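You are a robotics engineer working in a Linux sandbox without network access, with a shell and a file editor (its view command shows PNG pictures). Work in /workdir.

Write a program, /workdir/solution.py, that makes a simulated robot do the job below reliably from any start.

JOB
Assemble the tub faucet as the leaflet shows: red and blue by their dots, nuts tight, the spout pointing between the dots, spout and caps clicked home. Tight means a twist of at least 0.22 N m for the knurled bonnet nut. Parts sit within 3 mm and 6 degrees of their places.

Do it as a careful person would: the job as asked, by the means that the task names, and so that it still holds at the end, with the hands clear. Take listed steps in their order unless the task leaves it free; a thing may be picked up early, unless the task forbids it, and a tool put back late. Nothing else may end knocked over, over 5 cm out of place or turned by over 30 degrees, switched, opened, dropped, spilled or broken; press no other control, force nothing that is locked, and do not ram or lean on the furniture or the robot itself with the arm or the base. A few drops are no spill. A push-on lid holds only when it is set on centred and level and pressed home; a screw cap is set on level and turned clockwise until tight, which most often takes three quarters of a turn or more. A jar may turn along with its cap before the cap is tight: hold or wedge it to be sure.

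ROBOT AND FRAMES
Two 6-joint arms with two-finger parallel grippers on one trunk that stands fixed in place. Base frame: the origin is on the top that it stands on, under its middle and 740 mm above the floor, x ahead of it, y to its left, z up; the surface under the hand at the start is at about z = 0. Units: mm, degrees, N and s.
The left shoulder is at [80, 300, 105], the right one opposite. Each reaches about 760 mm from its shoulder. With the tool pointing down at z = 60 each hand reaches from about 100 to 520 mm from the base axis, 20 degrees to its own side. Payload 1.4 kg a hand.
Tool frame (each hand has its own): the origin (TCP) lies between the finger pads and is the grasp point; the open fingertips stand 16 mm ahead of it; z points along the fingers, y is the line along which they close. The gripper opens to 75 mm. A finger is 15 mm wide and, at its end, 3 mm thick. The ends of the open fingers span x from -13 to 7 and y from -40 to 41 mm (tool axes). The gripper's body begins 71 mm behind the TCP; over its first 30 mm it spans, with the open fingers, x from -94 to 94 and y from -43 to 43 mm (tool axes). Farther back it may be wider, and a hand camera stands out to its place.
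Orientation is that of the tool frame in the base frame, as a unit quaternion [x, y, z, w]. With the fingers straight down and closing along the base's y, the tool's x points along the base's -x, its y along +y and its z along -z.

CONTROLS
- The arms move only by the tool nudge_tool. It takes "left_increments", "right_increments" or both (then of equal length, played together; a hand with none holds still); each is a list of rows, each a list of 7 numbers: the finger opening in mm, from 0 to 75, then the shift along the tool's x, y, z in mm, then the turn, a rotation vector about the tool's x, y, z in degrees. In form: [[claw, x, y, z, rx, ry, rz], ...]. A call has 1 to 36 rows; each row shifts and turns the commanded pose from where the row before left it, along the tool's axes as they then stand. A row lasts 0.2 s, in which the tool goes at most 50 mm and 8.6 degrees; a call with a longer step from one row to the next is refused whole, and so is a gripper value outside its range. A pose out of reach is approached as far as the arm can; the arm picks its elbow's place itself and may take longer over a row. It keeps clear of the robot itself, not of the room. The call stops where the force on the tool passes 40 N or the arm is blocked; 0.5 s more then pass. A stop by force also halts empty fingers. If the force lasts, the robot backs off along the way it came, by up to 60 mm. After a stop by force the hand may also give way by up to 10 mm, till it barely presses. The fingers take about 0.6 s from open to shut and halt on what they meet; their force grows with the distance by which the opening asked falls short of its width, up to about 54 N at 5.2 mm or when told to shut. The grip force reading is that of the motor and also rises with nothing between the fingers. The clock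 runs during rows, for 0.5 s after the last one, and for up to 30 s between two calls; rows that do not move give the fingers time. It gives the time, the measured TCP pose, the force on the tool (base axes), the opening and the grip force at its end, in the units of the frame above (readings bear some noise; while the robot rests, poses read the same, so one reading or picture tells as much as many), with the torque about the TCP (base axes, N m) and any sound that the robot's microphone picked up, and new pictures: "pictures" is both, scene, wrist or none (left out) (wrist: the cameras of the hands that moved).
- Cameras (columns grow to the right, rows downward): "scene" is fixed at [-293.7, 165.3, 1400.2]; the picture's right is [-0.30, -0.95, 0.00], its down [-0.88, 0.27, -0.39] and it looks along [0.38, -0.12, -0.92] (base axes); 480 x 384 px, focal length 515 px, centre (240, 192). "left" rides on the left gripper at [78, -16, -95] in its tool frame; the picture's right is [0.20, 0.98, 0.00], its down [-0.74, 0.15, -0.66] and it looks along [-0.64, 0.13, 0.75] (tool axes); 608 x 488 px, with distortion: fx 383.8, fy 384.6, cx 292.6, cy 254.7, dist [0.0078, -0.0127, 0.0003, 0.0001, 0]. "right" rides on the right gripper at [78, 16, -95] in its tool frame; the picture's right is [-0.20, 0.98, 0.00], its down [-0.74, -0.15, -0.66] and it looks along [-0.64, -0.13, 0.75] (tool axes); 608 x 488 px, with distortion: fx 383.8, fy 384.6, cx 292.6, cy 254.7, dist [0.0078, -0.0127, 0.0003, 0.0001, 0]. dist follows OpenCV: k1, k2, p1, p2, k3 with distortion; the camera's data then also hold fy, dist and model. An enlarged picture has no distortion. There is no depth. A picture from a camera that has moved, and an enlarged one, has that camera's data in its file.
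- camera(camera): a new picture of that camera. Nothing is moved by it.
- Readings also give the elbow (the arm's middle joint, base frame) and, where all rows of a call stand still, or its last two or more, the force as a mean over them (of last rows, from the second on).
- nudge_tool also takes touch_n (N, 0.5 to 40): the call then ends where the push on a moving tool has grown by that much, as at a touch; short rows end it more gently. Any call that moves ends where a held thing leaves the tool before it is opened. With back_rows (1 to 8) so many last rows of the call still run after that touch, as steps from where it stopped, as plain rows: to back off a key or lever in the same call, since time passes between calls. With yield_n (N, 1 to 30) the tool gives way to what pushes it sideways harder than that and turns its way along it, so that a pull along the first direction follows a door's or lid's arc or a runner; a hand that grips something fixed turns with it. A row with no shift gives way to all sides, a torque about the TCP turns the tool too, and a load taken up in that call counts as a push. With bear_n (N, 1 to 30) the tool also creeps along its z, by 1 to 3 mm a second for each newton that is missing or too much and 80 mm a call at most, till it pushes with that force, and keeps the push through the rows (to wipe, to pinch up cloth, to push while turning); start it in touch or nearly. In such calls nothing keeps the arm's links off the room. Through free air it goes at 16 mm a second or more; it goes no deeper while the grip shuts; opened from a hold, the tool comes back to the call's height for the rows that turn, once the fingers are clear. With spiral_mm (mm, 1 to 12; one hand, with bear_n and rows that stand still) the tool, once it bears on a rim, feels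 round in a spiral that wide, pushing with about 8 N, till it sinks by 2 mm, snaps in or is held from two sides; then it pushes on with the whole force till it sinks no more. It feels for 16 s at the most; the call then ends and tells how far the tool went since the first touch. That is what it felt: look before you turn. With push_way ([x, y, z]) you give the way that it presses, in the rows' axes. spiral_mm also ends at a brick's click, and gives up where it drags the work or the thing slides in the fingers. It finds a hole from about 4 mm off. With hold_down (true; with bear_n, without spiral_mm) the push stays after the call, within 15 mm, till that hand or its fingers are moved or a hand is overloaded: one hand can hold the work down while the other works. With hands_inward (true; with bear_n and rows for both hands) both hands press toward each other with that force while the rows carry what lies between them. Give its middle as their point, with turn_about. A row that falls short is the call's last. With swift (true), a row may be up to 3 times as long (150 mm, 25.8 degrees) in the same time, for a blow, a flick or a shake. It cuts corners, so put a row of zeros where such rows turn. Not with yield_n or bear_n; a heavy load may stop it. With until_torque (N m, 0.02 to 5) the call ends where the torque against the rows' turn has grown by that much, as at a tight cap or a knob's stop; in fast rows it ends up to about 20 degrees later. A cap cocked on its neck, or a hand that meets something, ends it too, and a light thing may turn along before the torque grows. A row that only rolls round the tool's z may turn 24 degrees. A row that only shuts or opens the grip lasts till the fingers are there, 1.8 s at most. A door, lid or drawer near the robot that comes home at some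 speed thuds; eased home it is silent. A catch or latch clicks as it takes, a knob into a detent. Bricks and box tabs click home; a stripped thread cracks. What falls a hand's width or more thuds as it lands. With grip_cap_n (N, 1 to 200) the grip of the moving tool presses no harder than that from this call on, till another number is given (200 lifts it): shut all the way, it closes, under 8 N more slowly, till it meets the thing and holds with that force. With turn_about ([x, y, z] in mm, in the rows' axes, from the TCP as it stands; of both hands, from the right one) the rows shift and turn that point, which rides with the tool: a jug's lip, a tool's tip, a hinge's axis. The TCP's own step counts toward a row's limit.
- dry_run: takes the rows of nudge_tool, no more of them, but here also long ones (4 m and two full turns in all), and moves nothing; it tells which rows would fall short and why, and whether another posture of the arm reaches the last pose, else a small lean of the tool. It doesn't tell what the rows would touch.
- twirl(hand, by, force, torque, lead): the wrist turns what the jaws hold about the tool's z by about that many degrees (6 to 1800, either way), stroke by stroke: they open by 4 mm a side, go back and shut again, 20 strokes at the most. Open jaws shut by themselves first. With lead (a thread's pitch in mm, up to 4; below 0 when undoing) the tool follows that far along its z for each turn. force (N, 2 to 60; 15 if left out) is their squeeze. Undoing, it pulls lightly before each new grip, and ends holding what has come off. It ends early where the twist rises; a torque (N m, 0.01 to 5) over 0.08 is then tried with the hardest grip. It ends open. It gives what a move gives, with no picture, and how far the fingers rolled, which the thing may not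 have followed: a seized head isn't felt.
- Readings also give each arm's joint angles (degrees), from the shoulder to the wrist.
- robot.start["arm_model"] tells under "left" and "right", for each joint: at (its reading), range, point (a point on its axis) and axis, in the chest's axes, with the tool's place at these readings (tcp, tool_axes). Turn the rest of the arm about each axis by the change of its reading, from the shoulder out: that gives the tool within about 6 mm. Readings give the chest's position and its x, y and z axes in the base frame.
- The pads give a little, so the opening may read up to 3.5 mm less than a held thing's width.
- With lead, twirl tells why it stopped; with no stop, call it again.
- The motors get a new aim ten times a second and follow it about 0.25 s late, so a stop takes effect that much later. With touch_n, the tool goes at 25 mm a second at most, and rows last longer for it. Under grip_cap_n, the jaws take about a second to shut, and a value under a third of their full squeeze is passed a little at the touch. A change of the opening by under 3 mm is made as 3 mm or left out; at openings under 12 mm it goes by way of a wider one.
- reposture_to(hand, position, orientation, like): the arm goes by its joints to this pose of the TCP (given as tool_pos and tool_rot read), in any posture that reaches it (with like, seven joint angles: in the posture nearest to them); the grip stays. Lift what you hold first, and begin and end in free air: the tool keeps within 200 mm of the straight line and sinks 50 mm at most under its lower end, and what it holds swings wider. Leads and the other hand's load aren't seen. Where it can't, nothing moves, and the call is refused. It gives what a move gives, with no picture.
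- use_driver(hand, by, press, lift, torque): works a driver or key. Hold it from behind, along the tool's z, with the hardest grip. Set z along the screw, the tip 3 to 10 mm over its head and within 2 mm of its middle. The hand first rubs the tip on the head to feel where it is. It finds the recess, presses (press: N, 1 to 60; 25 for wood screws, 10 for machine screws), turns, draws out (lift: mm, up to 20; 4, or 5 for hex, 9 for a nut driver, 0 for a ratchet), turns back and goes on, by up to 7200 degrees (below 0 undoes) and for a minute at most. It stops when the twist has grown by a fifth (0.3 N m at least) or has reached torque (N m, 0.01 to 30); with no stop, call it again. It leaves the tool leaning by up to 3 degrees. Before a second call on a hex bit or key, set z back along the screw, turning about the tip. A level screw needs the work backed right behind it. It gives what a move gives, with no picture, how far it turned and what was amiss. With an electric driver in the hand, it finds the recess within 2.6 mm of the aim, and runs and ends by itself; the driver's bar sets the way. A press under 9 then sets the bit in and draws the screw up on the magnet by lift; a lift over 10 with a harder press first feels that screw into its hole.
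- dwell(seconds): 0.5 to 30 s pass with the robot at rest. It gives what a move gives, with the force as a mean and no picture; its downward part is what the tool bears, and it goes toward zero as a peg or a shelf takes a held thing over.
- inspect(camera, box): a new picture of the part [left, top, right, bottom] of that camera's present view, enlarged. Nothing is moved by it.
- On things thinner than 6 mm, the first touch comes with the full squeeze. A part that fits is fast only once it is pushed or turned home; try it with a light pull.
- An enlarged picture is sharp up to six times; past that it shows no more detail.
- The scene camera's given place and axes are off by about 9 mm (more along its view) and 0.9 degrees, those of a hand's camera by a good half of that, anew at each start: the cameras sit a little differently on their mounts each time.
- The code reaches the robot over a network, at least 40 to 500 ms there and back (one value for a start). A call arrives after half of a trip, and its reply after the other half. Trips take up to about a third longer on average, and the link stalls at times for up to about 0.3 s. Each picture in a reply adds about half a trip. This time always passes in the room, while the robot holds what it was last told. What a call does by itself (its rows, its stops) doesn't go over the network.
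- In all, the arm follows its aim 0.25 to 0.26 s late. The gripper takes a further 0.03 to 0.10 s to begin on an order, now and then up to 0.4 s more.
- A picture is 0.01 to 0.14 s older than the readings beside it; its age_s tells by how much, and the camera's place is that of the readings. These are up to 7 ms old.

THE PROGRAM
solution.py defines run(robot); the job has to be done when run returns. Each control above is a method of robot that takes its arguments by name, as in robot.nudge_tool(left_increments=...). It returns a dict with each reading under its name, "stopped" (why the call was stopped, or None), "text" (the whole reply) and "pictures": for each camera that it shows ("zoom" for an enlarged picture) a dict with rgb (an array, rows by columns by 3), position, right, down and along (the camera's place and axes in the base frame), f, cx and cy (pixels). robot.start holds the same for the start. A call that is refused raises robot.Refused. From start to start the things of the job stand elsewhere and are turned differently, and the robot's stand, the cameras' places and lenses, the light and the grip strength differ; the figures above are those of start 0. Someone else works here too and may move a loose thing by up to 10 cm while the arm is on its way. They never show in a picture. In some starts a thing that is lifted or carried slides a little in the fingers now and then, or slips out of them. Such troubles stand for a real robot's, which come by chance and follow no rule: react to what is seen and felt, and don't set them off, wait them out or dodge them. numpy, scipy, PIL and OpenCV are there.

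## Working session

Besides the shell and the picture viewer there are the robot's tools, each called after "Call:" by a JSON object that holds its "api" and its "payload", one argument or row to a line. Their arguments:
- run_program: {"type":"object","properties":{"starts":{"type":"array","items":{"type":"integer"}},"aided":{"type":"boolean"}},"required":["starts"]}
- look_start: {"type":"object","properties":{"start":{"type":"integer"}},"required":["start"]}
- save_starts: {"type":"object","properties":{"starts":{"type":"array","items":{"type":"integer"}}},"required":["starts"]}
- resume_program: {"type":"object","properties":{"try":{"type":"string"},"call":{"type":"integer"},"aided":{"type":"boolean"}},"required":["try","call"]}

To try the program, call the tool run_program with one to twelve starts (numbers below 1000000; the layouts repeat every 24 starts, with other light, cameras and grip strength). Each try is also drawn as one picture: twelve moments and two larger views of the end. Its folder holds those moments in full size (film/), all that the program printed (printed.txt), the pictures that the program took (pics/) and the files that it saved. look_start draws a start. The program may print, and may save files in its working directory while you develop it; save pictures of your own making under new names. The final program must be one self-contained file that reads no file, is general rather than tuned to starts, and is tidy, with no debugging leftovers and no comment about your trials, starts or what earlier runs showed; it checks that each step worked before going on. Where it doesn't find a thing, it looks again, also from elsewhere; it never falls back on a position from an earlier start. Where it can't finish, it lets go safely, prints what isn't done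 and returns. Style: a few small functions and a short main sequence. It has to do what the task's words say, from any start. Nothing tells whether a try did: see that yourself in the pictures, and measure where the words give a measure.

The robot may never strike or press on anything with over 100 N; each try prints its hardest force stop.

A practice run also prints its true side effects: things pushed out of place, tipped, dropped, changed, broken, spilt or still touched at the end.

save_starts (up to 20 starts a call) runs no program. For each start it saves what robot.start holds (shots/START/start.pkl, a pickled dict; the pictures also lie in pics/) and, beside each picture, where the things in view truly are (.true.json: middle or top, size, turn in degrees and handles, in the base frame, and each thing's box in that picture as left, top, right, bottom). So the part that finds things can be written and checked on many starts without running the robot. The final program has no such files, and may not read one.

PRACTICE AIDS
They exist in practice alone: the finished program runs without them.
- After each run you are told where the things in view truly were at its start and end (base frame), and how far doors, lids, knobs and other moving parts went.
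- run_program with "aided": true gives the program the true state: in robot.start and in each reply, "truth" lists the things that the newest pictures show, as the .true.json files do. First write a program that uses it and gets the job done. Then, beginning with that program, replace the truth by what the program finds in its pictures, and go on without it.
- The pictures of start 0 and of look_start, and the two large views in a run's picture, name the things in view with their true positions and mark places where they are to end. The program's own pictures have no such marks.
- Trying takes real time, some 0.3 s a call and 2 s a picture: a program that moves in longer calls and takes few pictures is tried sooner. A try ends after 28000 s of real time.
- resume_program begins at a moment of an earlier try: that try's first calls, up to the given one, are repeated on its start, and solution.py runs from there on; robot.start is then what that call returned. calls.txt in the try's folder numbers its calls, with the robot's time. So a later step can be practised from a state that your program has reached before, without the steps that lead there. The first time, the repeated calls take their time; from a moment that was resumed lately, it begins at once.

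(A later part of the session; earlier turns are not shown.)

```bash
cd /workdir && cut -c1-170 runs/013_start11/log.txt | sed 's/lead \[[^]]*\] //' | head -150
```

```text
cal change [-0.3  0.2 -0.   0.2  0.1  1.2  1.7 -0.3 -0.1 -0.1 -0.1  0.2  0.3  0.1  0.1 -0.1  0.   0.1 -0.1  0.  -0.1  0.  -0.7 -1.2 -0.3  0.1  0.1  0.  -0.2 -0.3  0.2 -0.
plate [-0.5 -0.6 -0.6  0.   0.   0.3] 0.3030348761309843
SAVED found 38 t 78.2 cpu 12
red cartridge
  [47] over left lean 23 [371.8 -31.9  74.5]  F [-0.5, 0.4, 0.6] -0.03 w 6.8
  inhand 0.61 [372.  -31.8  74.7] ([372.0, -33.0, 114.0], [73.0, 155.0], 1, -131.0)
  target 0.51 [-0.8 -0.4  0. ]
  [55] trim6 [374.8 -33.8  68.3] miss [-1.4  0.6 -0.7] F [2.3, -1.8, 0.0] 0.02 w 6.8
  [56] creep [376.4 -33.6  67.4] miss [0.2 0.8 2.4] F [-1.5, 0.2, 0.4] 0.02 w 6.8
  [57] creep [376.6 -33.9  65. ] miss [0.3 0.5 4. ] F [-1.1, 1.2, 4.3] -0.04 w 6.8
  [58] seat [377.2 -32.4  59.1] miss [1.  2.  9.7] F [2.5, -2.4, 3.1] -0.05 w 6.8
  [59] press8 [376.4 -32.7  51.1] miss [0.2 1.7 1.6] F [-0.5, 0.2, 6.9] 0.0 w 6.8
    truth ([375.0, -34.0, 91.0], [50.0, 131.0], 1, -131.0)
  [61] press16 [376.8 -31.1  50.3] miss [0.5 3.3 0.9] F [0.8, 0.7, 15.6] -0.01 w 6.8
    truth ([375.0, -33.0, 91.0], [50.0, 132.0], 2, -131.0)
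  [63] press24 [375.1 -28.   47.1] miss [-1.1  6.4 -2.3] F [0.5, -0.9, 24.7] 0.03 w 6.8
    truth ([375.0, -33.0, 91.0], [50.0, 132.0], 2, -131.0)
  truth after ([375.0, -33.0, 91.0], [50.0, 132.0], 2, -131.0) [377.  -34.   49.4]
SAVED red 68 t 167.4 cpu 13
blue cartridge
  [78] over left lean 24 [189.4 102.3  78.4]  F [1.7, -1.4, 1.1] -0.04 w 6.8
  inhand 0.3 [189.9 101.9  77.9] ([188.0, 100.0, 107.0], [66.0, 148.0], 0, -35.0)
  target 0.31 [ 1.1 -0.1  0.7]
  [86] trim6 [190.8 100.9  68.1] miss [-0.7  0.7 -0.9] F [0.5, 0.1, 1.2] -0.06 w 6.8
  [87] creep [190.  100.2  68.2] miss [-1.5 -0.   3.2] F [-2.7, 3.2, 4.6] -0.11 w 6.8
  [88] creep [191.1 100.8  62.4] miss [-0.4  0.6  1.4] F [-3.1, 1.5, 6.3] 0.06 w 6.8
  [89] seat [189.5 100.8  61.3] miss [-2.   0.6 11.9] F [-1.2, 1.5, 11.3] 0.03 w 6.8
  [90] press8 [192.2 102.1  61.4] miss [ 0.7  1.9 12. ] F [-0.2, 0.9, 10.2] 0.01 w 6.8
    truth ([188.0, 101.0, 91.0], [50.0, 132.0], 2, -35.0)
  [92] press16 [192.3 103.6  59.2] miss [0.8 3.4 9.8] F [0.2, -0.3, 18.7] 0.0 w 6.8
    truth ([188.0, 101.0, 91.0], [50.0, 132.0], 3, -35.0)
  [94] press24 [192.1 108.7  56. ] miss [0.6 8.5 6.6] F [0.2, -0.4, 25.3] -0.04 w 6.8
    truth ([188.0, 102.0, 91.0], [50.0, 132.0], 3, -35.0)
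  truth after ([188.0, 102.0, 91.0], [50.0, 132.0], 3, -35.0) [190.3 100.3  49.4]
SAVED blue 99 t 224.6 cpu 15
red nut
  [110] over right lean 15 [377.  -36.4 138.2]  F [-3.8, -2.7, -1.1] -0.04 w 38.8
  inhand 0.57 [376.5 -36.4 137.8] ([376.0, -37.0, 150.0], [139.0, 162.0], 1, 155.0)
  target 0.27 [0.1 1.8 1.1]
  [116] trim4 [377.6 -32.1 131.2] miss [0.4 0.1 0.1] F [2.1, 1.5, 0.0] -0.04 w 38.8
  [117] creep [378.1 -31.7 124.5] miss [ 1.   0.5 -2.5] F [-1.6, -1.7, -0.6] -0.01 w 38.8
  [118] creep [375.8 -33.8 119.9] miss [-1.4 -1.6 -3.1] F [1.3, 0.6, 0.6] -0.02 w 38.8
  [119] seat [376.2 -33.7  61.6] miss [-1.  -1.5  0.1] F [0.7, 2.1, 4.4] -0.03 w 38.8
  [120] press5 [375.8 -33.7  61. ] miss [-1.4 -1.5 -0.5] F [0.4, 0.5, 9.2] 0.06 w 38.8
    truth ([376.0, -34.0, 73.0], [62.0, 84.0], 0, 156.0)
  truth after ([376.0, -34.0, 73.0], [62.0, 84.0], 0, 156.0) [377.  -34.   61.4]
SAVED nutred 125 t 231.2 cpu 16
  feasible left [0 0 0 0 0 0 1 0 0 0 0 0 0 0 0 0 0 1 0 0 0 0 0 0 0 0 0 0 0 0]
  feasible right [1 1 0 0 0 0 1 1 1 1 1 1 1 1 0 0 0 0 0 0 0 0 0 1 1 1 1 1 1 1]
  [130] shut [380.  -33.5  82.7]  F [3.3, 3.7, 1.2] -0.06 w 39.1
  [131] turn 48.0 [379.3 -37.1  82.7] miss [ 0.5 -3.8  0.7] F [3.4, 1.3, 0.9] 0.1 w 39.1
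    truth ([376.0, -34.0, 73.0], [62.0, 84.0], 0, 109.0) ([282.0, 33.0, 43.0], [0.0, 86.0], 0, 144.0)
  [133] turn 96.0 [375.9 -38.3  82.6] miss [-1.4 -4.1  0.7] F [1.8, 1.0, 1.5] 0.07 w 39.1
    truth ([376.0, -34.0, 73.0], [62.0, 84.0], 0, 61.0) ([282.0, 33.0, 43.0], [0.0, 86.0], 0, 144.0)
  [143] shut [379.2 -33.7  82.6]  F [3.7, 2.1, -0.1] -0.01 w 38.8
  [144] turn 144.0 [378.8 -36.3  82.4] miss [ 0.  -3.   0.4] F [3.0, -0.2, 1.0] 0.07 w 38.8
    truth ([376.0, -34.0, 73.0], [62.0, 84.0], 0, 15.0) ([282.0, 33.0, 43.0], [0.0, 86.0], 0, 144.0)
  [146] turn 192.0 [376.1 -37.8  82.4] miss [-1.2 -3.7  0.4] F [1.3, -0.9, 1.7] 0.09 w 38.4
    truth ([376.0, -34.0, 73.0], [62.0, 84.0], 0, -34.0) ([282.0, 33.0, 43.0], [0.0, 86.0], 0, 144.0)
  [157] shut [379.9 -33.2  83.8]  F [3.5, 0.6, -0.2] -0.05 w 38.1
  [158] turn 240.0 [379.3 -37.2  83.7] miss [ 0.5 -3.8  1.7] F [2.1, 0.1, 0.8] 0.08 w 38.1
    truth ([376.0, -34.0, 72.0], [61.0, 84.0], 0, -80.0) ([282.0, 33.0, 43.0], [0.0, 86.0], 0, 144.0)
  [160] turn 288.0 [376.  -38.6  83.5] miss [-1.4 -4.4  1.6] F [2.0, 1.7, 1.9] 0.08 w 38.1
    truth ([376.0, -34.0, 72.0], [61.0, 83.0], 0, -129.0) ([282.0, 33.0, 43.0], [0.0, 86.0], 0, 144.0)
  [166] shut [379.6 -33.4  83.7]  F [1.7, -0.4, 0.3] -0.01 w 38.4
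  [167] turn 336.0 [379.3 -37.1  83.8] miss [ 0.5 -3.7  1.9] F [1.9, -0.1, 1.8] 0.1 w 38.4
    truth ([376.0, -34.0, 72.0], [61.0, 83.0], 0, -175.0) ([282.0, 33.0, 43.0], [0.0, 86.0], 0, 144.0)
  [169] turn 384.0 [375.9 -38.5  84. ] miss [-1.4 -4.3  2. ] F [2.7, 1.9, 1.6] 0.09 w 38.4
    truth ([376.0, -34.0, 72.0], [61.0, 83.0], 0, 138.0) ([282.0, 33.0, 43.0], [0.0, 86.0], 0, 144.0)
  [180] shut [380.2 -33.6  81.6]  F [2.2, 0.5, -0.8] 0.0 w 38.8
  [181] turn 432.0 [379.9 -37.5  81.2] miss [ 1.1 -4.1 -0.8] F [2.4, 1.9, 0.4] 0.11 w 38.8
    truth ([376.0, -34.0, 72.0], [61.0, 83.0], 0, 93.0) ([282.0, 33.0, 43.0], [0.0, 86.0], 0, 144.0)
  [183] turn 480.0 [376.  -38.7  81.1] miss [-1.4 -4.5 -0.8] F [1.2, 0.3, 0.9] 0.09 w 38.4
    truth ([376.0, -34.0, 72.0], [61.0, 83.0], 0, 46.0) ([282.0, 33.0, 43.0], [0.0, 86.0], 0, 144.0)
  [194] shut [379.1 -33.2  80.9]  F [-1.2, -2.7, -0.1] 0.06 w 39.1
  [195] turn 528.0 [379.5 -37.   81.3] miss [ 0.8 -3.6 -0.6] F [1.9, -0.4, 1.8] 0.1 w 39.1
    truth ([376.0, -34.0, 71.0], [60.0, 82.0], 0, 1.0) ([282.0, 33.0, 43.0], [0.0, 86.0], 0, 144.0)
  [197] turn 576.0 [375.9 -38.8  81.3] miss [-1.5 -4.6 -0.7] F [2.7, 0.5, 0.8] 0.09 w 38.8
    truth ([376.0, -34.0, 71.0], [60.0, 82.0], 0, -47.0) ([282.0, 33.0, 43.0], [0.0, 86.0], 0, 144.0)
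  [208] shut [379.5 -33.2  81.7]  F [-0.3, -1.5, -0.2] -0.05 w 39.4
  [209] turn 624.0 [379.3 -37.   82. ] miss [ 0.5 -3.6  0. ] F [1.6, -0.3, 0.9] 0.09 w 39.1
    truth ([376.0, -34.0, 71.0], [60.0, 82.0], 0, -92.0) ([282.0, 33.0, 43.0], [0.0, 86.0], 0, 144.0)
  [211] turn 672.0 [375.9 -38.3  81.8] miss [-1.5 -4.1 -0.1] F [1.9, 0.9, 1.1] 0.09 w 39.1
    truth ([376.0, -34.0, 71.0], [60.0, 82.0], 0, -140.0) ([282.0, 33.0, 43.0], [0.0, 86.0], 0, 144.0)
   ! 221 nudge_tool ['right hand out of reach, approached as far as the arm can: row 4 (row 4: joint 4 at its end (1 is at the shoulder); short by 4.0 mm and 0.0 degrees)
SAVED tightred 221 t 231.2 cpu 18
blue nut
  [235] over right lean 16 [193.  102.7 150.2]  F [-0.1, -3.7, -1.6] 0.04 w 0.0
  inhand 0.07 [193.2 103.3 150.8] ([376.0, -34.0, 71.0], [60.0, 82.0], 0, -140.0)
  target 0.12 [-0.5  0.5 -0.1]
  [243] trim6 [189.9 100.9 141.3] miss [0.1 0.1 1.3] F [-1.8, -3.8, -2.1] -0.02 w 0.0
  [244] creep [190.3 102.2 138.6] miss [0.5 1.3 2.6] F [-0.1, -3.0, -1.3] -0.04 w 0.0
  [245] creep [190.1 100.5 129.1] miss [ 0.3 -0.3 -3. ] F [-0.4, -0.5, 0.7] -0.02 w 0.0
  [246] seat [202.3  98.4  72.8] miss [12.5 -2.4 11.4] F [2.8, 0.8, 2.0] 0.03 w 0.0
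  [247] press5 [202.7  93.7  67.7] miss [12.9 -7.2  6.3] F [1.7, -0.1, 1.7] -0.04 w 0.0
    truth ([376.0, -34.0, 71.0], [60.0, 82.0], 0, -140.0)
  truth after ([376.0, -34.0, 71.0], [60.0, 82.0], 0, -140.0) [190.3 100.3  61.4]
SAVED nutblue 252 t 231.2 cpu 19
  feasible left [1 1 1 1 1 1 1 0 0 0 0 0 0 0 0 1 1 1 1 1 1 1 1 1 1 1 1 1 1 1]
  feasible right [1 1 0 0 0 0 0 0 0 0 0 1 1 1 1 1 0 0 0 0 0 0 0 0 0 0 1 1 1 1]
  [262] shut [192.6 100.1  89.3]  F [0.4, -0.6, 0.8] -0.02 w 21.1
  [263] turn 90.0 [191.3  97.6  89.2] miss [ 1.5 -1.3  0.5] F [0.6, -1.8, 2.6] 0.14 w 21.1
    truth ([376.0, -34.0, 71.0], [60.0, 82.0], 0, -140.0) ([282.0, 33.0, 43.0], [0.0, 86.0], 0, 144.0)
  [265] turn 180.0 [188.9 100.   89.3] miss [ 1.1 -0.8  0.5] F [0.3, -1.3, 1.3] 0.13 w 21.1
    truth ([376.0, -34.0, 71.0], [60.0, 82.0], 0, -140.0) ([282.0, 33.0, 43.0], [0.0, 86.0], 0, 144.0)
  [271] shut [191.8  99.3  88.1]  F [0.9, -2.4, 0.9] -0.02 w 21.1
  [272] turn 270.0 [190.4  98.9  88.4] miss [ 0.6  0.  -0.3] F [2.0, -1.6, 0.8] 0.09 w 21.1
    truth ([376.0, -34.0, 71.0], [60.0, 82.0], 0, -140.0) ([282.0, 33.0, 43.0], [0.0, 86.0], 0, 144.0)
  [274] turn 360.0 [190.2 101.   88.6] miss [ 2.4  0.1 -0.1] F [1.6, -1.8, 2.2] 0.1 w 21.1
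    truth ([376.0, -34.0, 71.0], [60.0, 82.0], 0, -140.0) ([282.0, 33.0, 43.0], [0.0, 86.0], 0, 144.0)
  [280] shut [192.2 100.8  89.3]  F [3.0, -1.4, 0.0] 0.01 w 20.7
  [281] turn 450.0 [190.2  98.5  89. ] miss [ 0.4 -0.3  0.3] F [0.7, -1.7, 2.3] 0.09 w 20.7
    truth ([376.0, -34.0, 71.0], [60.0, 82.0], 0, -140.0) ([282.0, 33.0, 43.0], [0.0, 86.0], 0, 144.0)
  [283] turn 540.0 [189.7 101.   89.1] miss [1.9 0.1 0.4] F [1.4, -2.0, -0.2] 0.08 w 20.7
    truth ([376.0, -34.0, 71.0], [60.0, 82.0], 0, -140.0) ([282.0, 33.0, 43.0], [0.0, 86.0], 0, 144.0)
  [292] shut [191.4 100.8  90.4]  F [1.9, -2.1, 1.4] 0.0 w 20.7
  [293] turn 630.0 [190.5  99.3  90.5] miss [0.7 0.5 1.8] F [0.2, -2.2, 1.8] 0.08 w 20.7
    truth ([376.0, -34.0, 71.0], [60.0, 82.0], 0, -140.0) ([282.0, 33.0, 43.0], [0.0, 86.0], 0, 144.0)
  [295] turn 720.0 [190.6 100.9  90.6] miss [2.8 0.1 1.9] F [0.6, -1.5, 2.0] 0.12 w 20.7
    truth ([376.0, -34.0, 71.0], [60.0, 82.0], 0, -140.0) ([282.0, 33.0, 43.0], [0.0, 86.0], 0, 144.0)
  [303] shut [191.1 100.3  88.2]  F [2.5, -1.3, 1.0] -0.02 w 20.7
  [304] turn 810.0 [190.7 100.   89.1] miss [0.9 1.2 0.3] F [0.0, -0.6, 1.7] 0.11 w 20.7
    truth ([376.0, -34.0, 71.0], [60.0, 82.0], 0, -140.0) ([282.0, 33.0, 43.0], [0.0, 86.0], 0, 144.0)
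  [306] turn 900.0 [190.9 101.2  88.7] miss [ 3.1  0.4 -0. ] F [0.9, -2.0, 0.7] 0.09 w 20.7
    truth ([376.0, -34.0, 71.0], [60.0, 82.0], 0, -140.0) ([282.0, 33.0, 43.0], [0.0, 86.0], 0, 144.0)
  [317] shut [192.2 100.1  88.9]  F [-0.4, 0.3, 2.0] 0.04 w 20.7
  [318] turn 990.0 [190.5  98.   88.9] miss [ 0.7 -0.9  0.2] F [1.2, -2.4, 1.4] 0.08 w 20.7
    truth ([376.0, -34.0, 71.0], [60.0, 82.0], 0, -140.0) ([282.0, 33.0, 43.0], [0.0, 86.0], 0, 144.0)
  [320] turn 1080.0 [189.5 101.1  89. ] miss [1.7 0.3 0.3] F [1.0, -3.1, 0.6] 0.09 w 20.7
    truth ([376.0, -34.0, 71.0], [60.0, 82.0], 0, -140.0) ([282.0, 33.0, 43.0], [0.0, 86.0], 0, 144.0)
  [330] shut [192.  100.7  88.3]  F [1.7, -0.5, 0.9] -0.03 w 20.7
  [331] turn 1170.0 [190.8  99.3  88.6] miss [ 1.   0.5 -0.2] F [0.4, -2.1, 2.5] 0.13 w 20.7
    truth ([376.0, -34.0, 71.0], [60.0, 82.0], 0, -140.0) ([282.0, 33.0, 43.0], [0.0, 86.0], 0, 144.0)
  [333] turn 1260.0 [190.5 100.8  88.8] miss [ 2.7 -0.   0.1] F [2.5, -1.8, 0.4] 0.07 w 20.7
    truth ([376.0, -34.0, 71.0], [60.0, 82.0], 0, -140.0) ([282.0, 33.0, 43.0], [0.0, 86.0], 0, 144.0)
SAVED tightblue 344 t 718.4 cpu 21
red cover
  [357] over right lean 16 [373.4 -36.9 140.3]  F [-2.8, -1.1, -3.8] 0.03 w 49.3
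  inhand 0.56 [373.4 -37.  140. ] ([376.0, -36.0, 159.0], [138.0, 181.0], 2, 73.0)
  target 0.1 [-1.1 -0.1 -0.2]
  [361] trim2 [376.6 -33.7 131.5] miss [0.6 0.4 0.4] F [3.5, 2.3, 0.0] 0.07 w 49.3
  [362] creep [375.6 -34.3 127.6] miss [-0.3 -0.3  0.5] F [0.7, 0.6, 0.9] 0.04 w 49.3
  [363] creep [375.7 -33.4 122.4] miss [-0.3  0.6 -0.7] F [-0.2, -0.4, 1.4] 0.05 w 49.3
  [364] seat [373.1 -36.9  47.7] miss [-2.9 -2.8  2.3] F [0.3, 0.6, 6.1] -0.1 w 49.3
  [365] press8 [373.3 -37.7  46.9] miss [-2.7 -3.6  1.5] F [-0.8, 0.9, 8.0] -0.03 w 49.3
    truth ([376.0, -35.0, 67.0], [46.0, 88.0], 1, 73.0)
  truth after ([376.0, -35.0, 67.0], [46.0, 87.0], 0, 73.0) [377.  -34.   45.4]
SAVED coverred 370 t 723.1 cpu 23
blue cover
  [380] over right lean 23 [192.8  97.7 149. ]  F [-0.9, -3.8, -2.6] 0.07 w 50.0
```

```bash
cd /workdir && for s in 3 7; do grep -v '^    [a-z] *[~^]' runs/013_start$s/log.txt | cut -c1-150 | grep -A100 '^red nut' | head -48; done
```

```text
red nut
  [101] over right lean 32 [328.1 113.7 138.3]  lead [ 0.4  1.6 -1.7 -1.2  1.8 -0.9] F [-1.1, -4.1, -2.5] -0.03 w 38.8
  inhand 0.42 [328.6 113.3 138.7] ([328.0, 115.0, 151.0], [140.0, 163.0], 2, 54.0)
  target 0.0 [0. 0. 0.]
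  [106] trim3 [329.3 114.6 132.4] miss [-0.4 -0.2  1.1] lead [-0.3 -2.  -0.2 -1.1  1.4 -1. ] F [0.1, 2.0, -0.4] -0.03 w 38.8
  [107] creep [329.3 116.2 127.3] miss [-0.4  1.4  0.1] lead [-0.4  1.4 -0.2 -0.9  1.2 -0.8] F [-1.0, -0.4, 1.0] -0.04 w 38.8
  [108] creep [329.3 114.7 124.9] miss [-0.4 -0.1  1.7] lead [-0.4  1.8 -0.4 -0.7  1.3  1.1] F [-0.2, -0.7, -0.2] 0.02 w 38.8
  [109] seat [341.9 114.6 109.7] miss [12.2 -0.2 47.7] lead [-0.8  4.1  2.4 -1.5 -8.6 -1.5] F [-4.3, -0.4, 16.1] 0.01 w 38.8
  [110] press5 [331.9 114.7  82.6] miss [ 2.3 -0.1 20.5] lead [ 0.2  0.3 -0.3  1.3  0.5  0.5] F [0.8, 0.3, 0.5] 0.02 w 38.8
    truth ([331.0, 115.0, 95.0], [82.0, 108.0], 5, 54.0)
  truth after ([330.0, 115.0, 73.0], [62.0, 84.0], 0, 55.0) [329.7 114.8  62. ]
SAVED nutred 115 t 236.1 cpu 19
  feasible left [1 1 1 1 1 1 1 1 0 0 0 0 0 0 0 0 0 1 1 1 1 1 1 1 1 1 1 1 1 1]
  feasible right [0 0 0 0 0 0 0 0 0 0 0 0 0 0 0 0 0 0 0 0 0 0 0 0 0 0 0 0 0 0]
  [123] shut [331.6 115.7 104.4]  lead [-0.6 -1.4  0.5 -0.6 -1.  -0.9] F [1.5, -2.0, -0.7] 0.0 w 6.8
  [124] turn 90.0 [330.2 113.6 104.3] miss [-0.3  0.6  0.7] lead [-0.6 -1.2  0.4 -0.5  0.1  1.3] F [1.9, -1.7, 1.0] 0.11 w 6.8
    truth ([330.0, 115.0, 73.0], [62.0, 84.0], 0, 55.0) ([330.0, 0.0, 43.0], [0.0, 86.0], 0, -90.0)
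  [126] turn 180.0 [329.2 115.3 104.4] miss [1.3 1.4 0.8] lead [ 0.1 -1.2  0.7 -0.6 -0.2  1.4] F [1.7, -0.7, 0.3] 0.05 w 6.8
    truth ([330.0, 115.0, 73.0], [62.0, 84.0], 0, 55.0) ([330.0, 0.0, 43.0], [0.0, 86.0], 0, -90.0)
  [134] shut [330.9 115.8 104.4]  lead [ 0.1  1.3  0.4 -0.8  0.7  0.5] F [0.2, 0.2, 2.5] 0.05 w 6.8
  [135] turn 270.0 [330.  114.6 105.2] miss [-0.5  1.6  1.6] lead [-0.7 -1.5  0.9 -1.2  0.1  1.5] F [2.4, -1.3, 1.8] 0.12 w 6.8
    truth ([330.0, 115.0, 73.0], [62.0, 84.0], 0, 55.0) ([330.0, 0.0, 43.0], [0.0, 86.0], 0, -90.0)
  [137] turn 360.0 [330.1 115.9 105. ] miss [2.2 2.  1.5] lead [ 0.1 -1.   0.6 -0.4  0.   1.4] F [-0.3, -1.0, 1.1] 0.1 w 6.8
    truth ([330.0, 115.0, 73.0], [62.0, 84.0], 0, 55.0) ([330.0, 0.0, 43.0], [0.0, 86.0], 0, -90.0)
  [148] shut [331.7 115.5 102.6]  lead [ 0.1  1.   0.2 -1.1  0.6  0.4] F [-1.4, 1.1, 0.2] 0.06 w 6.8
  [149] turn 450.0 [330.4 114.  103.8] miss [-0.   1.   0.3] lead [-0.7 -1.5  0.6 -0.8  0.1  1.4] F [1.6, -1.7, 0.6] 0.08 w 6.5
    truth ([330.0, 115.0, 73.0], [62.0, 84.0], 0, 55.0) ([330.0, 0.0, 43.0], [0.0, 86.0], 0, -90.0)
  [151] turn 540.0 [329.2 115.3 104. ] miss [1.4 1.3 0.4] lead [ 0.1 -1.5  1.  -0.9 -0.1  1.6] F [1.1, -0.9, 0.7] 0.14 w 6.5
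    truth ([330.0, 115.0, 73.0], [62.0, 84.0], 0, 55.0) ([330.0, 0.0, 43.0], [0.0, 86.0], 0, -90.0)
  [157] shut [331.6 115.7 102.7]  lead [ 0.1  1.4  0.5 -1.  -0.2 -1. ] F [0.1, 0.4, 0.2] -0.05 w 6.8
  [158] turn 630.0 [330.3 113.6 104.1] miss [-0.1  0.6  0.6] lead [-0.6 -1.3  0.4 -0.5  0.1  1.2] F [2.5, -1.5, 0.8] 0.05 w 6.8
    truth ([330.0, 115.0, 73.0], [62.0, 84.0], 0, 55.0) ([330.0, 0.0, 43.0], [0.0, 86.0], 0, -90.0)
  [160] turn 720.0 [328.9 115.5 104.7] miss [1.1 1.5 1.1] lead [ 0.1 -1.   0.6 -0.6 -0.2  1.5] F [0.7, -0.6, -0.2] 0.08 w 6.8
    truth ([330.0, 115.0, 73.0], [62.0, 84.0], 0, 55.0) ([330.0, 0.0, 43.0], [0.0, 86.0], 0, -90.0)
  [167] shut [332.5 115.4 100.3]  lead [ 0.1  1.1  0.3 -0.9 -0.4 -0.8] F [-0.8, -0.5, 0.0] 0.01 w 38.8
   ! 168 nudge_tool ['stopped in row 4 (left hand): the held thing left the tool; the commanded pose is now the measured one']
Traceback (most recent call last):
  File "solution.py", line 1179, in run
    for col,at in VALVES.items(): insert(b.thing('nut',col),P(at,62),C[col].pose[2,3]+81,(C[col].shape,C[col].pose),(5,));save(b,'nut'+col);screw(b.th
                                                                                                                                            ~~~~~^^^^^
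  File "solution.py", line 1167, in screw
    follow(a,a.joints_for(np.array([turn(x) for x in np.arange(d+6,d+span/2+1,6)])));total+=span/2;state(a,f'turn {total}',turn(d+span/2))
    ~~~~~~^^^^^^^^^^^^^^^^^^^^^^^^^^^^^^^^^^^^^^^^^^^^^^^^^^^^^^^^^^^^^^^^^^^^^^^^^^
  File "solution.py", line 912, in follow
    play({arm: arm.through(aims) + [aims[-1]]})
    ~~~~^^^^^^^^^^^^^^^^^^^^^^^^^^^^^^^^^^^^^^^
  File "solution.py", line 230, in play
    raise Trouble("a move was stopped: " + str(reply["stopped"]))
red nut
  [109] over left lean 8 [303.  325.7 142.2]  lead [ 0.3  0.7  0.9  1.3 -1.1 -1.1] F [0.3, -0.1, 0.4] -0.01 w 38.1
  inhand 0.59 [302.6 325.4 142.6] ([302.0, 325.0, 154.0], [143.0, 165.0], 0, 67.0)
  target 0.35 [0.2 0.5 1.1]
  [115] trim4 [302.4 325.6 132.2] miss [ 0.6  0.1 -0. ] lead [-0.1 -1.5  0.9 -1.2 -0.2  0.8] F [1.8, -0.7, 0.8] -0.01 w 38.1
  [116] creep [301.9 326.1 127.6] miss [ 0.2  0.7 -0.7] lead [-0.2  0.7  0.8 -1.1 -0.2  0.7] F [-0.7, -0.2, 0.0] 0.02 w 38.1
  [117] creep [302.1 325.7 124.4] miss [0.3 0.2 0.2] lead [-0.2  0.9  0.7 -1.1 -0.2 -1. ] F [0.5, -0.6, 0.4] -0.06 w 38.1
  [118] seat [301.5 325.9  61.7] miss [-0.3  0.4 -0.7] lead [-0.1 -0.4  1.1 -1.3 -0.2 -0.5] F [-0.2, -0.7, 1.8] -0.07 w 37.8
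  [119] press5 [301.4 326.5  61.6] miss [-0.4  1.  -0.8] lead [-0.   1.1  1.7 -1.4  0.3  0.5] F [-1.7, -0.8, 5.8] 0.05 w 37.8
    truth ([302.0, 325.0, 73.0], [62.0, 85.0], 0, 73.0)
  truth after ([302.0, 325.0, 73.0], [62.0, 84.0], 0, 73.0) [301.6 325.   62.3]
SAVED nutred 124 t 291.8 cpu 16
  feasible left [1 1 1 1 1 1 1 1 1 1 1 0 0 0 0 0 0 0 0 0 1 1 1 1 1 1 1 1 1 1]
  feasible right [0 0 0 0 0 0 0 0 0 0 0 0 0 0 0 0 0 0 0 0 0 0 0 0 0 0 0 0 0 0]
  [133] shut [302.5 327.1  80.9]  lead [ 0.4  0.6  0.3  2.  -1.2 -0.7] F [0.9, -1.3, 0.9] -0.09 w 38.1
  [134] turn 90.0 [304.  323.3  80.5] miss [ 0.5 -1.1 -2. ] lead [-0.4 -1.4  0.5 -0.3  0.6  1.7] F [0.4, -0.7, 1.7] 0.04 w 38.1
    truth ([302.0, 325.0, 73.0], [62.0, 84.0], 0, -15.0) ([305.0, 210.0, 43.0], [0.0, 86.0], 0, -89.0)
  [136] turn 180.0 [301.1 323.5  80.3] miss [ 0.3 -0.3 -2.2] lead [ 0.4 -1.4  0.6  1.5 -0.7  1.8] F [0.5, -1.2, 2.0] 0.11 w 38.1
    truth ([302.0, 325.0, 73.0], [62.0, 84.0], 0, -105.0) ([305.0, 210.0, 43.0], [0.0, 86.0], 0, -89.0)
  [146] shut [302.9 327.2  82.6]  lead [ 0.3 -1.2  0.2  2.4  0.7  0.8] F [4.6, -0.3, 0.7] -0.01 w 38.1
  [147] turn 270.0 [304.7 323.1  81.9] miss [ 1.1 -1.4 -0.6] lead [-0.4 -1.3  0.8 -0.5  0.5  1.8] F [1.9, -1.4, 2.6] 0.09 w 38.1
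    truth ([302.0, 325.0, 72.0], [61.0, 83.0], 0, 165.0) ([305.0, 210.0, 43.0], [0.0, 86.0], 0, -89.0)
  [149] turn 360.0 [300.9 322.9  81.6] miss [ 0.1 -0.9 -0.9] lead [ 0.5 -0.6  0.2  1.8 -0.7  1.7] F [1.7, 0.0, 2.9] 0.09 w 38.1
    truth ([302.0, 325.0, 72.0], [61.0, 83.0], 0, 75.0) ([305.0, 210.0, 43.0], [0.0, 86.0], 0, -89.0)
  [160] shut [303.4 327.7  83.4]  lead [ 0.3 -1.2  0.2  2.3 -0.6 -0.7] F [3.0, 0.2, 0.7] -0.07 w 38.1
  [161] turn 450.0 [304.7 323.1  82.6] miss [ 1.2 -1.3  0.1] lead [-0.3 -1.1  0.7 -0.5  0.6  1.6] F [1.4, -1.0, 4.5] 0.05 w 38.1
    truth ([302.0, 325.0, 72.0], [61.0, 83.0], 0, -14.0) ([305.0, 210.0, 43.0], [0.0, 86.0], 0, -89.0)
  [163] turn 540.0 [300.6 322.8  82.3] miss [-0.2 -0.9 -0.2] lead [ 0.4 -0.5  0.4  1.5 -0.9  1.7] F [0.7, -1.8, 3.6] 0.1 w 38.1
    truth ([302.0, 325.0, 71.0], [60.0, 82.0], 0, -104.0) ([305.0, 210.0, 43.0], [0.0, 86.0], 0, -89.0)
  [172] shut [302.4 326.6  82.9]  lead [ 0.3 -1.3  0.2  2.3  0.9 -0.5] F [2.4, 0.2, 0.0] -0.03 w 38.1
  [173] turn 630.0 [304.1 323.6  82.3] miss [ 0.5 -0.9 -0.3] lead [-0.5 -1.5  0.9 -0.8  0.5  1.9] F [0.6, -0.3, 3.0] 0.07 w 38.1
    truth ([302.0, 325.0, 71.0], [60.0, 82.0], 0, 166.0) ([305.0, 210.0, 43.0], [0.0, 86.0], 0, -89.0)
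  [175] turn 720.0 [301.2 323.2  81.9] miss [ 0.4 -0.6 -0.6] lead [ 0.4 -0.9  0.6  1.5 -0.7  1.9] F [0.6, -0.8, 3.6] 0.09 w 38.1
    truth ([302.0, 325.0, 70.0], [59.0, 81.0], 0, 76.0) ([305.0, 210.0, 43.0], [0.0, 86.0], 0, -89.0)
  [186] shut [303.1 327.6  81.7]  lead [ 0.3 -1.6  0.3  2.2 -0.6 -0.9] F [2.2, 1.0, 0.6] -0.04 w 38.1
  [187] turn 810.0 [304.8 323.2  81.2] miss [ 1.3 -1.3 -1.4] lead [-0.4 -1.5  0.7 -0.4  0.7  2.3] F [0.3, -1.1, 0.9] 0.03 w 38.1
    truth ([302.0, 325.0, 70.0], [59.0, 81.0], 0, -14.0) ([305.0, 210.0, 43.0], [0.0, 86.0], 0, -89.0)
  [189] turn 900.0 [300.8 322.6  80.7] miss [ 0.  -1.1 -1.8] lead [ 0.5 -1.1  0.5  1.6 -0.8  1.9] F [-0.3, -1.2, 2.1] 0.06 w 38.1
    truth ([302.0, 325.0, 70.0], [59.0, 81.0], 0, -104.0) ([305.0, 210.0, 43.0], [0.0, 86.0], 0, -89.0)
  [200] shut [302.4 326.6  83.3]  lead [ 0.2 -1.5  0.5  2.3  0.9 -0.8] F [1.6, 1.1, -0.7] 0.04 w 38.1
  [201] turn 990.0 [303.9 323.7  82.5] miss [ 0.4 -0.8 -0.1] lead [-0.5 -1.4  0.9 -0.8  0.6  2. ] F [-0.6, -0.6, 3.8] 0.07 w 38.1
    truth ([302.0, 325.0, 69.0], [58.0, 80.0], 0, 167.0) ([305.0, 210.0, 43.0], [0.0, 86.0], 0, -89.0)
  [203] turn 1080.0 [301.2 323.7  82.1] miss [ 0.5 -0.1 -0.5] lead [ 0.3 -0.8  0.5  1.6 -0.7  1.8] F [0.3, -1.0, 3.8] 0.11 w 38.1
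    truth ([302.0, 325.0, 69.0], [58.0, 80.0], 0, 76.0) ([305.0, 210.0, 43.0], [0.0, 86.0], 0, -89.0)
  [214] shut [304.4 328.5  82.3]  lead [ 0.2 -1.4  0.3 -0.3 -0.4  0.7] F [1.0, -0.3, 0.8] 0.04 w 38.1
   ! 215 nudge_tool ['stopped in row 13 (left hand): the held thing left the tool; the commanded pose is now the measured one']
Traceback (most recent call last):
  File "solution.py", line 1179, in run
```

```bash
cd /workdir && cut -c1-170 runs/013_start11/log.txt | grep -A70 '^blue cover' | grep -v '^    [~^ ]*$' | head -52; for s in 3 7; do head -26 runs/013_start$s/log.txt | cut -c1-150 | sed 's/lead \[[^]]*\] //' | grep -v '^    truth' ; done
```

```text
blue cover
  [380] over right lean 23 [192.8  97.7 149. ]  lead [ 0.6  1.2 -1.3  0.9  0.9  1.3] F [-0.9, -3.8, -2.6] 0.07 w 50.0
  inhand 0.54 [193.3  98.2 148.2] ([195.0, 97.0, 170.0], [149.0, 191.0], 1, -132.0)
  target 0.14 [-1.2  1.5 -0.1]
  [388] trim6 [188.3 101.  140. ] miss [-0.8 -0.8  0. ] lead [ 0.4 -1.8  0.6 -1.7 -0.4 -0.7] F [0.7, 3.6, 1.3] -0.01 w 50.0
  [389] creep [188.9 102.  136.2] miss [-0.3  0.2  0.2] lead [ 0.4  1.5  0.4 -1.5  1.1  1. ] F [0.3, -0.2, 0.1] 0.02 w 50.0
  [390] creep [189.5 102.  131.3] miss [ 0.3  0.2 -0.7] lead [ 0.4  1.4  0.3 -1.5  0.9 -1. ] F [-0.5, 0.0, -0.7] -0.01 w 50.0
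  [391] seat [189.3  98.2  45.2] miss [ 0.1 -3.6 -0.3] lead [ 0.2  1.6  0.9 -2.   0.3  0.4] F [0.5, -0.8, 6.6] 0.05 w 50.0
  [392] press8 [188.1  98.5  44.8] miss [-1.1 -3.3 -0.7] lead [-0.3  2.1  2.2  1.1 -0.8 -0.3] F [-0.2, 2.1, 8.4] -0.08 w 50.0
    truth ([190.0, 99.0, 67.0], [46.0, 87.0], 0, -132.0)
  truth after ([190.0, 99.0, 67.0], [46.0, 87.0], 0, -132.0) [190.3 100.3  45.4]
SAVED coverblue 397 t 723.1 cpu 24
red knob
  [411] over right lean 15 [377.4 -35.4 143.1]  lead [ 0.1  1.  -0.1  0.2 -0.7 -0.3] F [-3.5, -2.5, -3.2] -0.01 w 42.8
  inhand 0.39 [377.4 -35.2 144.6] ([379.0, -34.0, 161.0], [142.0, 179.0], 2, 144.0)
  target 0.31 [ 0.4  0.4 -0.2]
  [418] trim5 [377.5 -34.  132.2] miss [ 0.  -0.5  1.2] lead [ 0.5  2.3  1.4 -2.   0.3  1.4] F [0.2, -1.7, 6.8] 0.05 w 42.8
  [419] creep [377.7 -34.  132.1] miss [ 0.3 -0.4  5. ] lead [ 0.5  3.   1.4 -2.   0.2  1.1] F [1.1, -1.3, 8.7] 0.06 w 42.8
  [420] creep [377.4 -33.4 131.4] miss [-0.1  0.1  8.4] lead [ 0.5  4.2  1.5 -2.  -1.1 -1. ] F [-2.0, -1.3, 10.0] -0.08 w 42.8
  [421] seat [380.  -31.9 132.6] miss [ 2.5  1.7 46.2] lead [ 0.2  2.7  3.5 -2.7  0.3 -0.5] F [-0.8, -0.8, 13.6] -0.03 w 42.8
  truth after ([385.0, -33.0, 145.0], [117.0, 173.0], 21, 143.0) [377.  -34.   86.4]
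SAVED knobred 425 t 723.1 cpu 26
blue knob
  [435] over right lean 20 [193.4 100.6 151. ]  lead [ 0.3  0.6 -0.2 -0.6  0.3  0.9] F [-1.0, -1.9, -2.5] 0.02 w 43.9
  inhand 0.39 [192.8 101.  151.2] ([195.0, 99.0, 169.0], [151.0, 187.0], 0, -24.0)
  target 0.0 [0. 0. 0.]
  [443] trim6 [191.2  99.7 138.4] miss [ 0.9 -0.6 -1.7] lead [ 0.4 -2.3  0.8 -1.4  0.6  1.2] F [0.3, 1.2, -0.6] 0.01 w 43.9
  [444] creep [191.  100.4 133.5] miss [ 0.7  0.1 -2.5] lead [ 0.4  0.9  0.9 -1.6 -1.1  1. ] F [-0.2, -0.6, -0.2] 0.03 w 43.9
  [445] creep [190.9 100.4 133.5] miss [0.6 0.1 1.5] lead [ 0.4  0.9  1.  -1.6 -1.1  1. ] F [0.4, -0.1, 0.2] 0.01 w 43.9
  [446] seat [186.4 108.9 124.5] miss [-4.   8.6 38. ] lead [ 0.4  3.   2.3 -1.1  3.9  1.1] F [3.3, -2.9, 13.9] 0.05 w 43.9
  [447] press8 [187.8 108.7 124.6] miss [-2.5  8.3 38.2] lead [-0.1  1.7  2.7  1.2  4.4 -0.5] F [1.7, 1.1, 10.5] -0.04 w 43.9
    truth ([188.0, 106.0, 144.0], [123.0, 165.0], 6, -24.0)
  [449] press16 [186.7 106.9 121.9] miss [-3.7  6.6 35.5] lead [0.  3.9 4.3 2.8 8.8 0.2] F [0.9, -0.1, 14.5] 0.01 w 43.9
    truth ([188.0, 105.0, 142.0], [121.0, 164.0], 6, -24.0)
  [451] press24 [185.8 104.4 117.4] miss [-4.5  4.  31. ] lead [-0.   6.1  5.6  4.9 13.5 -0.6] F [1.4, -0.4, 22.3] 0.01 w 43.9
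    truth ([188.0, 105.0, 141.0], [120.0, 162.0], 6, -24.0)
  truth after ([188.0, 104.0, 141.0], [120.0, 163.0], 6, -24.0) [190.3 100.3  86.4]
SAVED knobblue 456 t 723.1 cpu 28
red cap
Traceback (most recent call last):
  File "solution.py", line 1182, in run
    for col,at in VALVES.items(): k=b.thing('knob',col);insert(b.thing('cap',col),P(at,121),C[col].pose[2,3]+81,(k.shape,k.pose));save(b,'cap'+col)
  File "solution.py", line 1143, in insert
    rise=entry-goal[2,3]+14;log(th.name);a=fetch(b,th,goal,rise);seat=carry_over(b,a,goal,rise);state(a,f'over {a.hand} lean {np.degrees(np.arccos(-a.tcp()[2,2])):.0f}')
  File "solution.py", line 1085, in fetch
    arm, way, spot, _ = plan(bench.arms, thing, goal, rise, bench.blocks(thing))
  File "solution.py", line 888, in plan
    raise Trouble(f"neither arm can bring the {thing.name} to its place")
<run_path>.Trouble: neither arm can bring the red cap to its place

cal change [ 0.   0.1 -0.1  0.1  0.1 -0.1  0.9 -0.2  0.  -0.1 -0.  -0.1  0.1  0.   0.   0.1 -0.  -0.3  0.1  0.1  0.  -0.1  0.9  0.3 -0.6 -0.1 -0.  -0.
plate [0.2 0.  0.  0.  0.  0.2] 0.43314375611795
SAVED found 38 t 84.5 cpu 12
red cartridge
  [48] over left lean 0 [330.8 113.5  79. ]  F [-1.1, 1.7, -1.6] -0.03 w 6.5
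  inhand 0.68 [330.5 113.7  78.6] ([331.0, 114.0, 119.0], [78.0, 159.0], 0, 42.0)
  target 0.47 [-0.6 -0.1 -0.4]
  [52] trim2 [329.  115.3  68.6] miss [-0.1  0.5 -0.4] F [1.8, -0.8, 1.1] -0.02 w 6.5
  [53] creep [328.4 115.2  65.1] miss [-0.7  0.4  0.1] F [-0.5, 0.7, 0.2] 0.0 w 6.5
  [54] creep [329.8 114.8  62.6] miss [0.7 0.  1.6] F [-1.1, 0.5, 1.0] -0.04 w 6.5
  [55] seat [330.1 114.3  59.7] miss [ 1.  -0.4  9.6] F [2.9, -2.3, 5.0] 0.04 w 6.5
  [56] press8 [330.1 114.5  54.6] miss [ 1.  -0.2  4.6] F [2.1, -0.7, 7.0] -0.03 w 6.5
  [58] press16 [329.7 113.5  49.5] miss [ 0.6 -1.2 -0.5] F [2.5, -0.5, 15.5] 0.05 w 6.5
  [60] press24 [328.5 114.3  47.3] miss [-0.6 -0.5 -2.8] F [1.9, -1.1, 24.8] -0.01 w 6.5
  truth after ([329.0, 116.0, 91.0], [50.0, 132.0], 3, 40.0) [329.7 114.8  50. ]
SAVED red 65 t 174.1 cpu 13
blue cartridge
  [73] over left lean 23 [ 329.3 -113.8   77.6]  F [-2.3, 4.2, -2.9] 0.01 w 6.8
  inhand 0.66 [ 329.2 -113.5   77.7] ([329.0, -113.0, 118.0], [77.0, 158.0], 1, -77.0)
  target 0.52 [-0.  -0.8 -0.8]
  [77] trim2 [ 330.2 -115.9   70.2] miss [-0.2  0.1  1.2] F [1.3, -3.7, -0.4] -0.02 w 6.8
  [78] creep [ 330.1 -115.6   63. ] miss [-0.3  0.4 -2. ] F [-0.8, 2.3, -0.4] -0.01 w 6.8
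  [79] creep [ 329.6 -116.1   63. ] miss [-0.8 -0.2  2. ] F [-0.7, 0.0, -0.1] 0.0 w 6.8
cal change [-0.1 -0.2  0.2 -0.   0.1 -0.6  0.6 -1.   0.1 -0.  -0.   0.1 -0.2 -0.4  0.1 -0.1  0.  -0.4 -0.6  0.6  0.1  0.  -0.6  1.6  0.3  0.  -0.1 -0.
plate [-0.1 -1.1  0.3  0.   0.   0.2] 0.3931614620193088
SAVED found 37 t 88.4 cpu 12
red cartridge
  [50] over left lean 1 [300.4 325.4  78.6]  F [-1.4, 0.3, -1.5] 0.01 w 6.6
  inhand 0.67 [299.9 324.9  78.2] ([301.0, 325.0, 118.0], [78.0, 159.0], 1, 55.0)
  target 0.4 [ 0.6  0.7 -0.3]
  [56] trim4 [302.7 325.8  69. ] miss [0.5 0.1 0. ] F [2.5, 0.9, 1.2] 0.01 w 6.6
  [57] creep [301.2 325.2  65.1] miss [-1.  -0.5  0.1] F [-0.6, -0.1, 1.0] 0.0 w 6.6
  [58] creep [301.6 326.3  62. ] miss [-0.5  0.6  1. ] F [-0.5, -0.6, 2.3] 0.03 w 6.6
  [59] seat [301.9 326.5  57.2] miss [-0.2  0.8  6.9] F [3.7, -0.1, 5.0] 0.0 w 6.6
  [60] press8 [302.1 326.   54.3] miss [-0.   0.3  4. ] F [0.5, 0.9, 5.7] 0.03 w 6.6
  [62] press16 [302.1 325.9  49.9] miss [-0.1  0.2 -0.5] F [0.9, 0.7, 14.4] -0.02 w 6.6
  [64] press24 [300.6 325.3  48.2] miss [-1.6 -0.4 -2.1] F [2.5, -0.2, 25.3] 0.03 w 6.6
  truth after ([302.0, 325.0, 91.0], [50.0, 132.0], 1, 55.0) [301.6 325.   50.3]
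SAVED red 69 t 180.8 cpu 13
blue cartridge
  [77] over left lean 8 [306.6  94.6  78.6]  F [2.8, -0.7, 0.1] -0.03 w 6.6
  inhand 0.65 [305.5  94.7  78.6] ([306.0, 96.0, 118.0], [78.0, 159.0], 0, -89.0)
  target 0.39 [ 0.8 -0.5 -0.4]
  [85] trim6 [307.   95.7  68.3] miss [-0.1  1.1 -0.7] F [2.3, -2.4, 0.3] -0.03 w 6.6
  [86] creep [306.5  94.4  63.7] miss [-0.6 -0.2 -1.3] F [-0.3, 0.9, -0.5] -0.03 w 6.6
  [87] creep [307.4  95.3  62.8] miss [0.4 0.7 1.8] F [-1.1, -0.6, 2.1] 0.0 w 6.6
```

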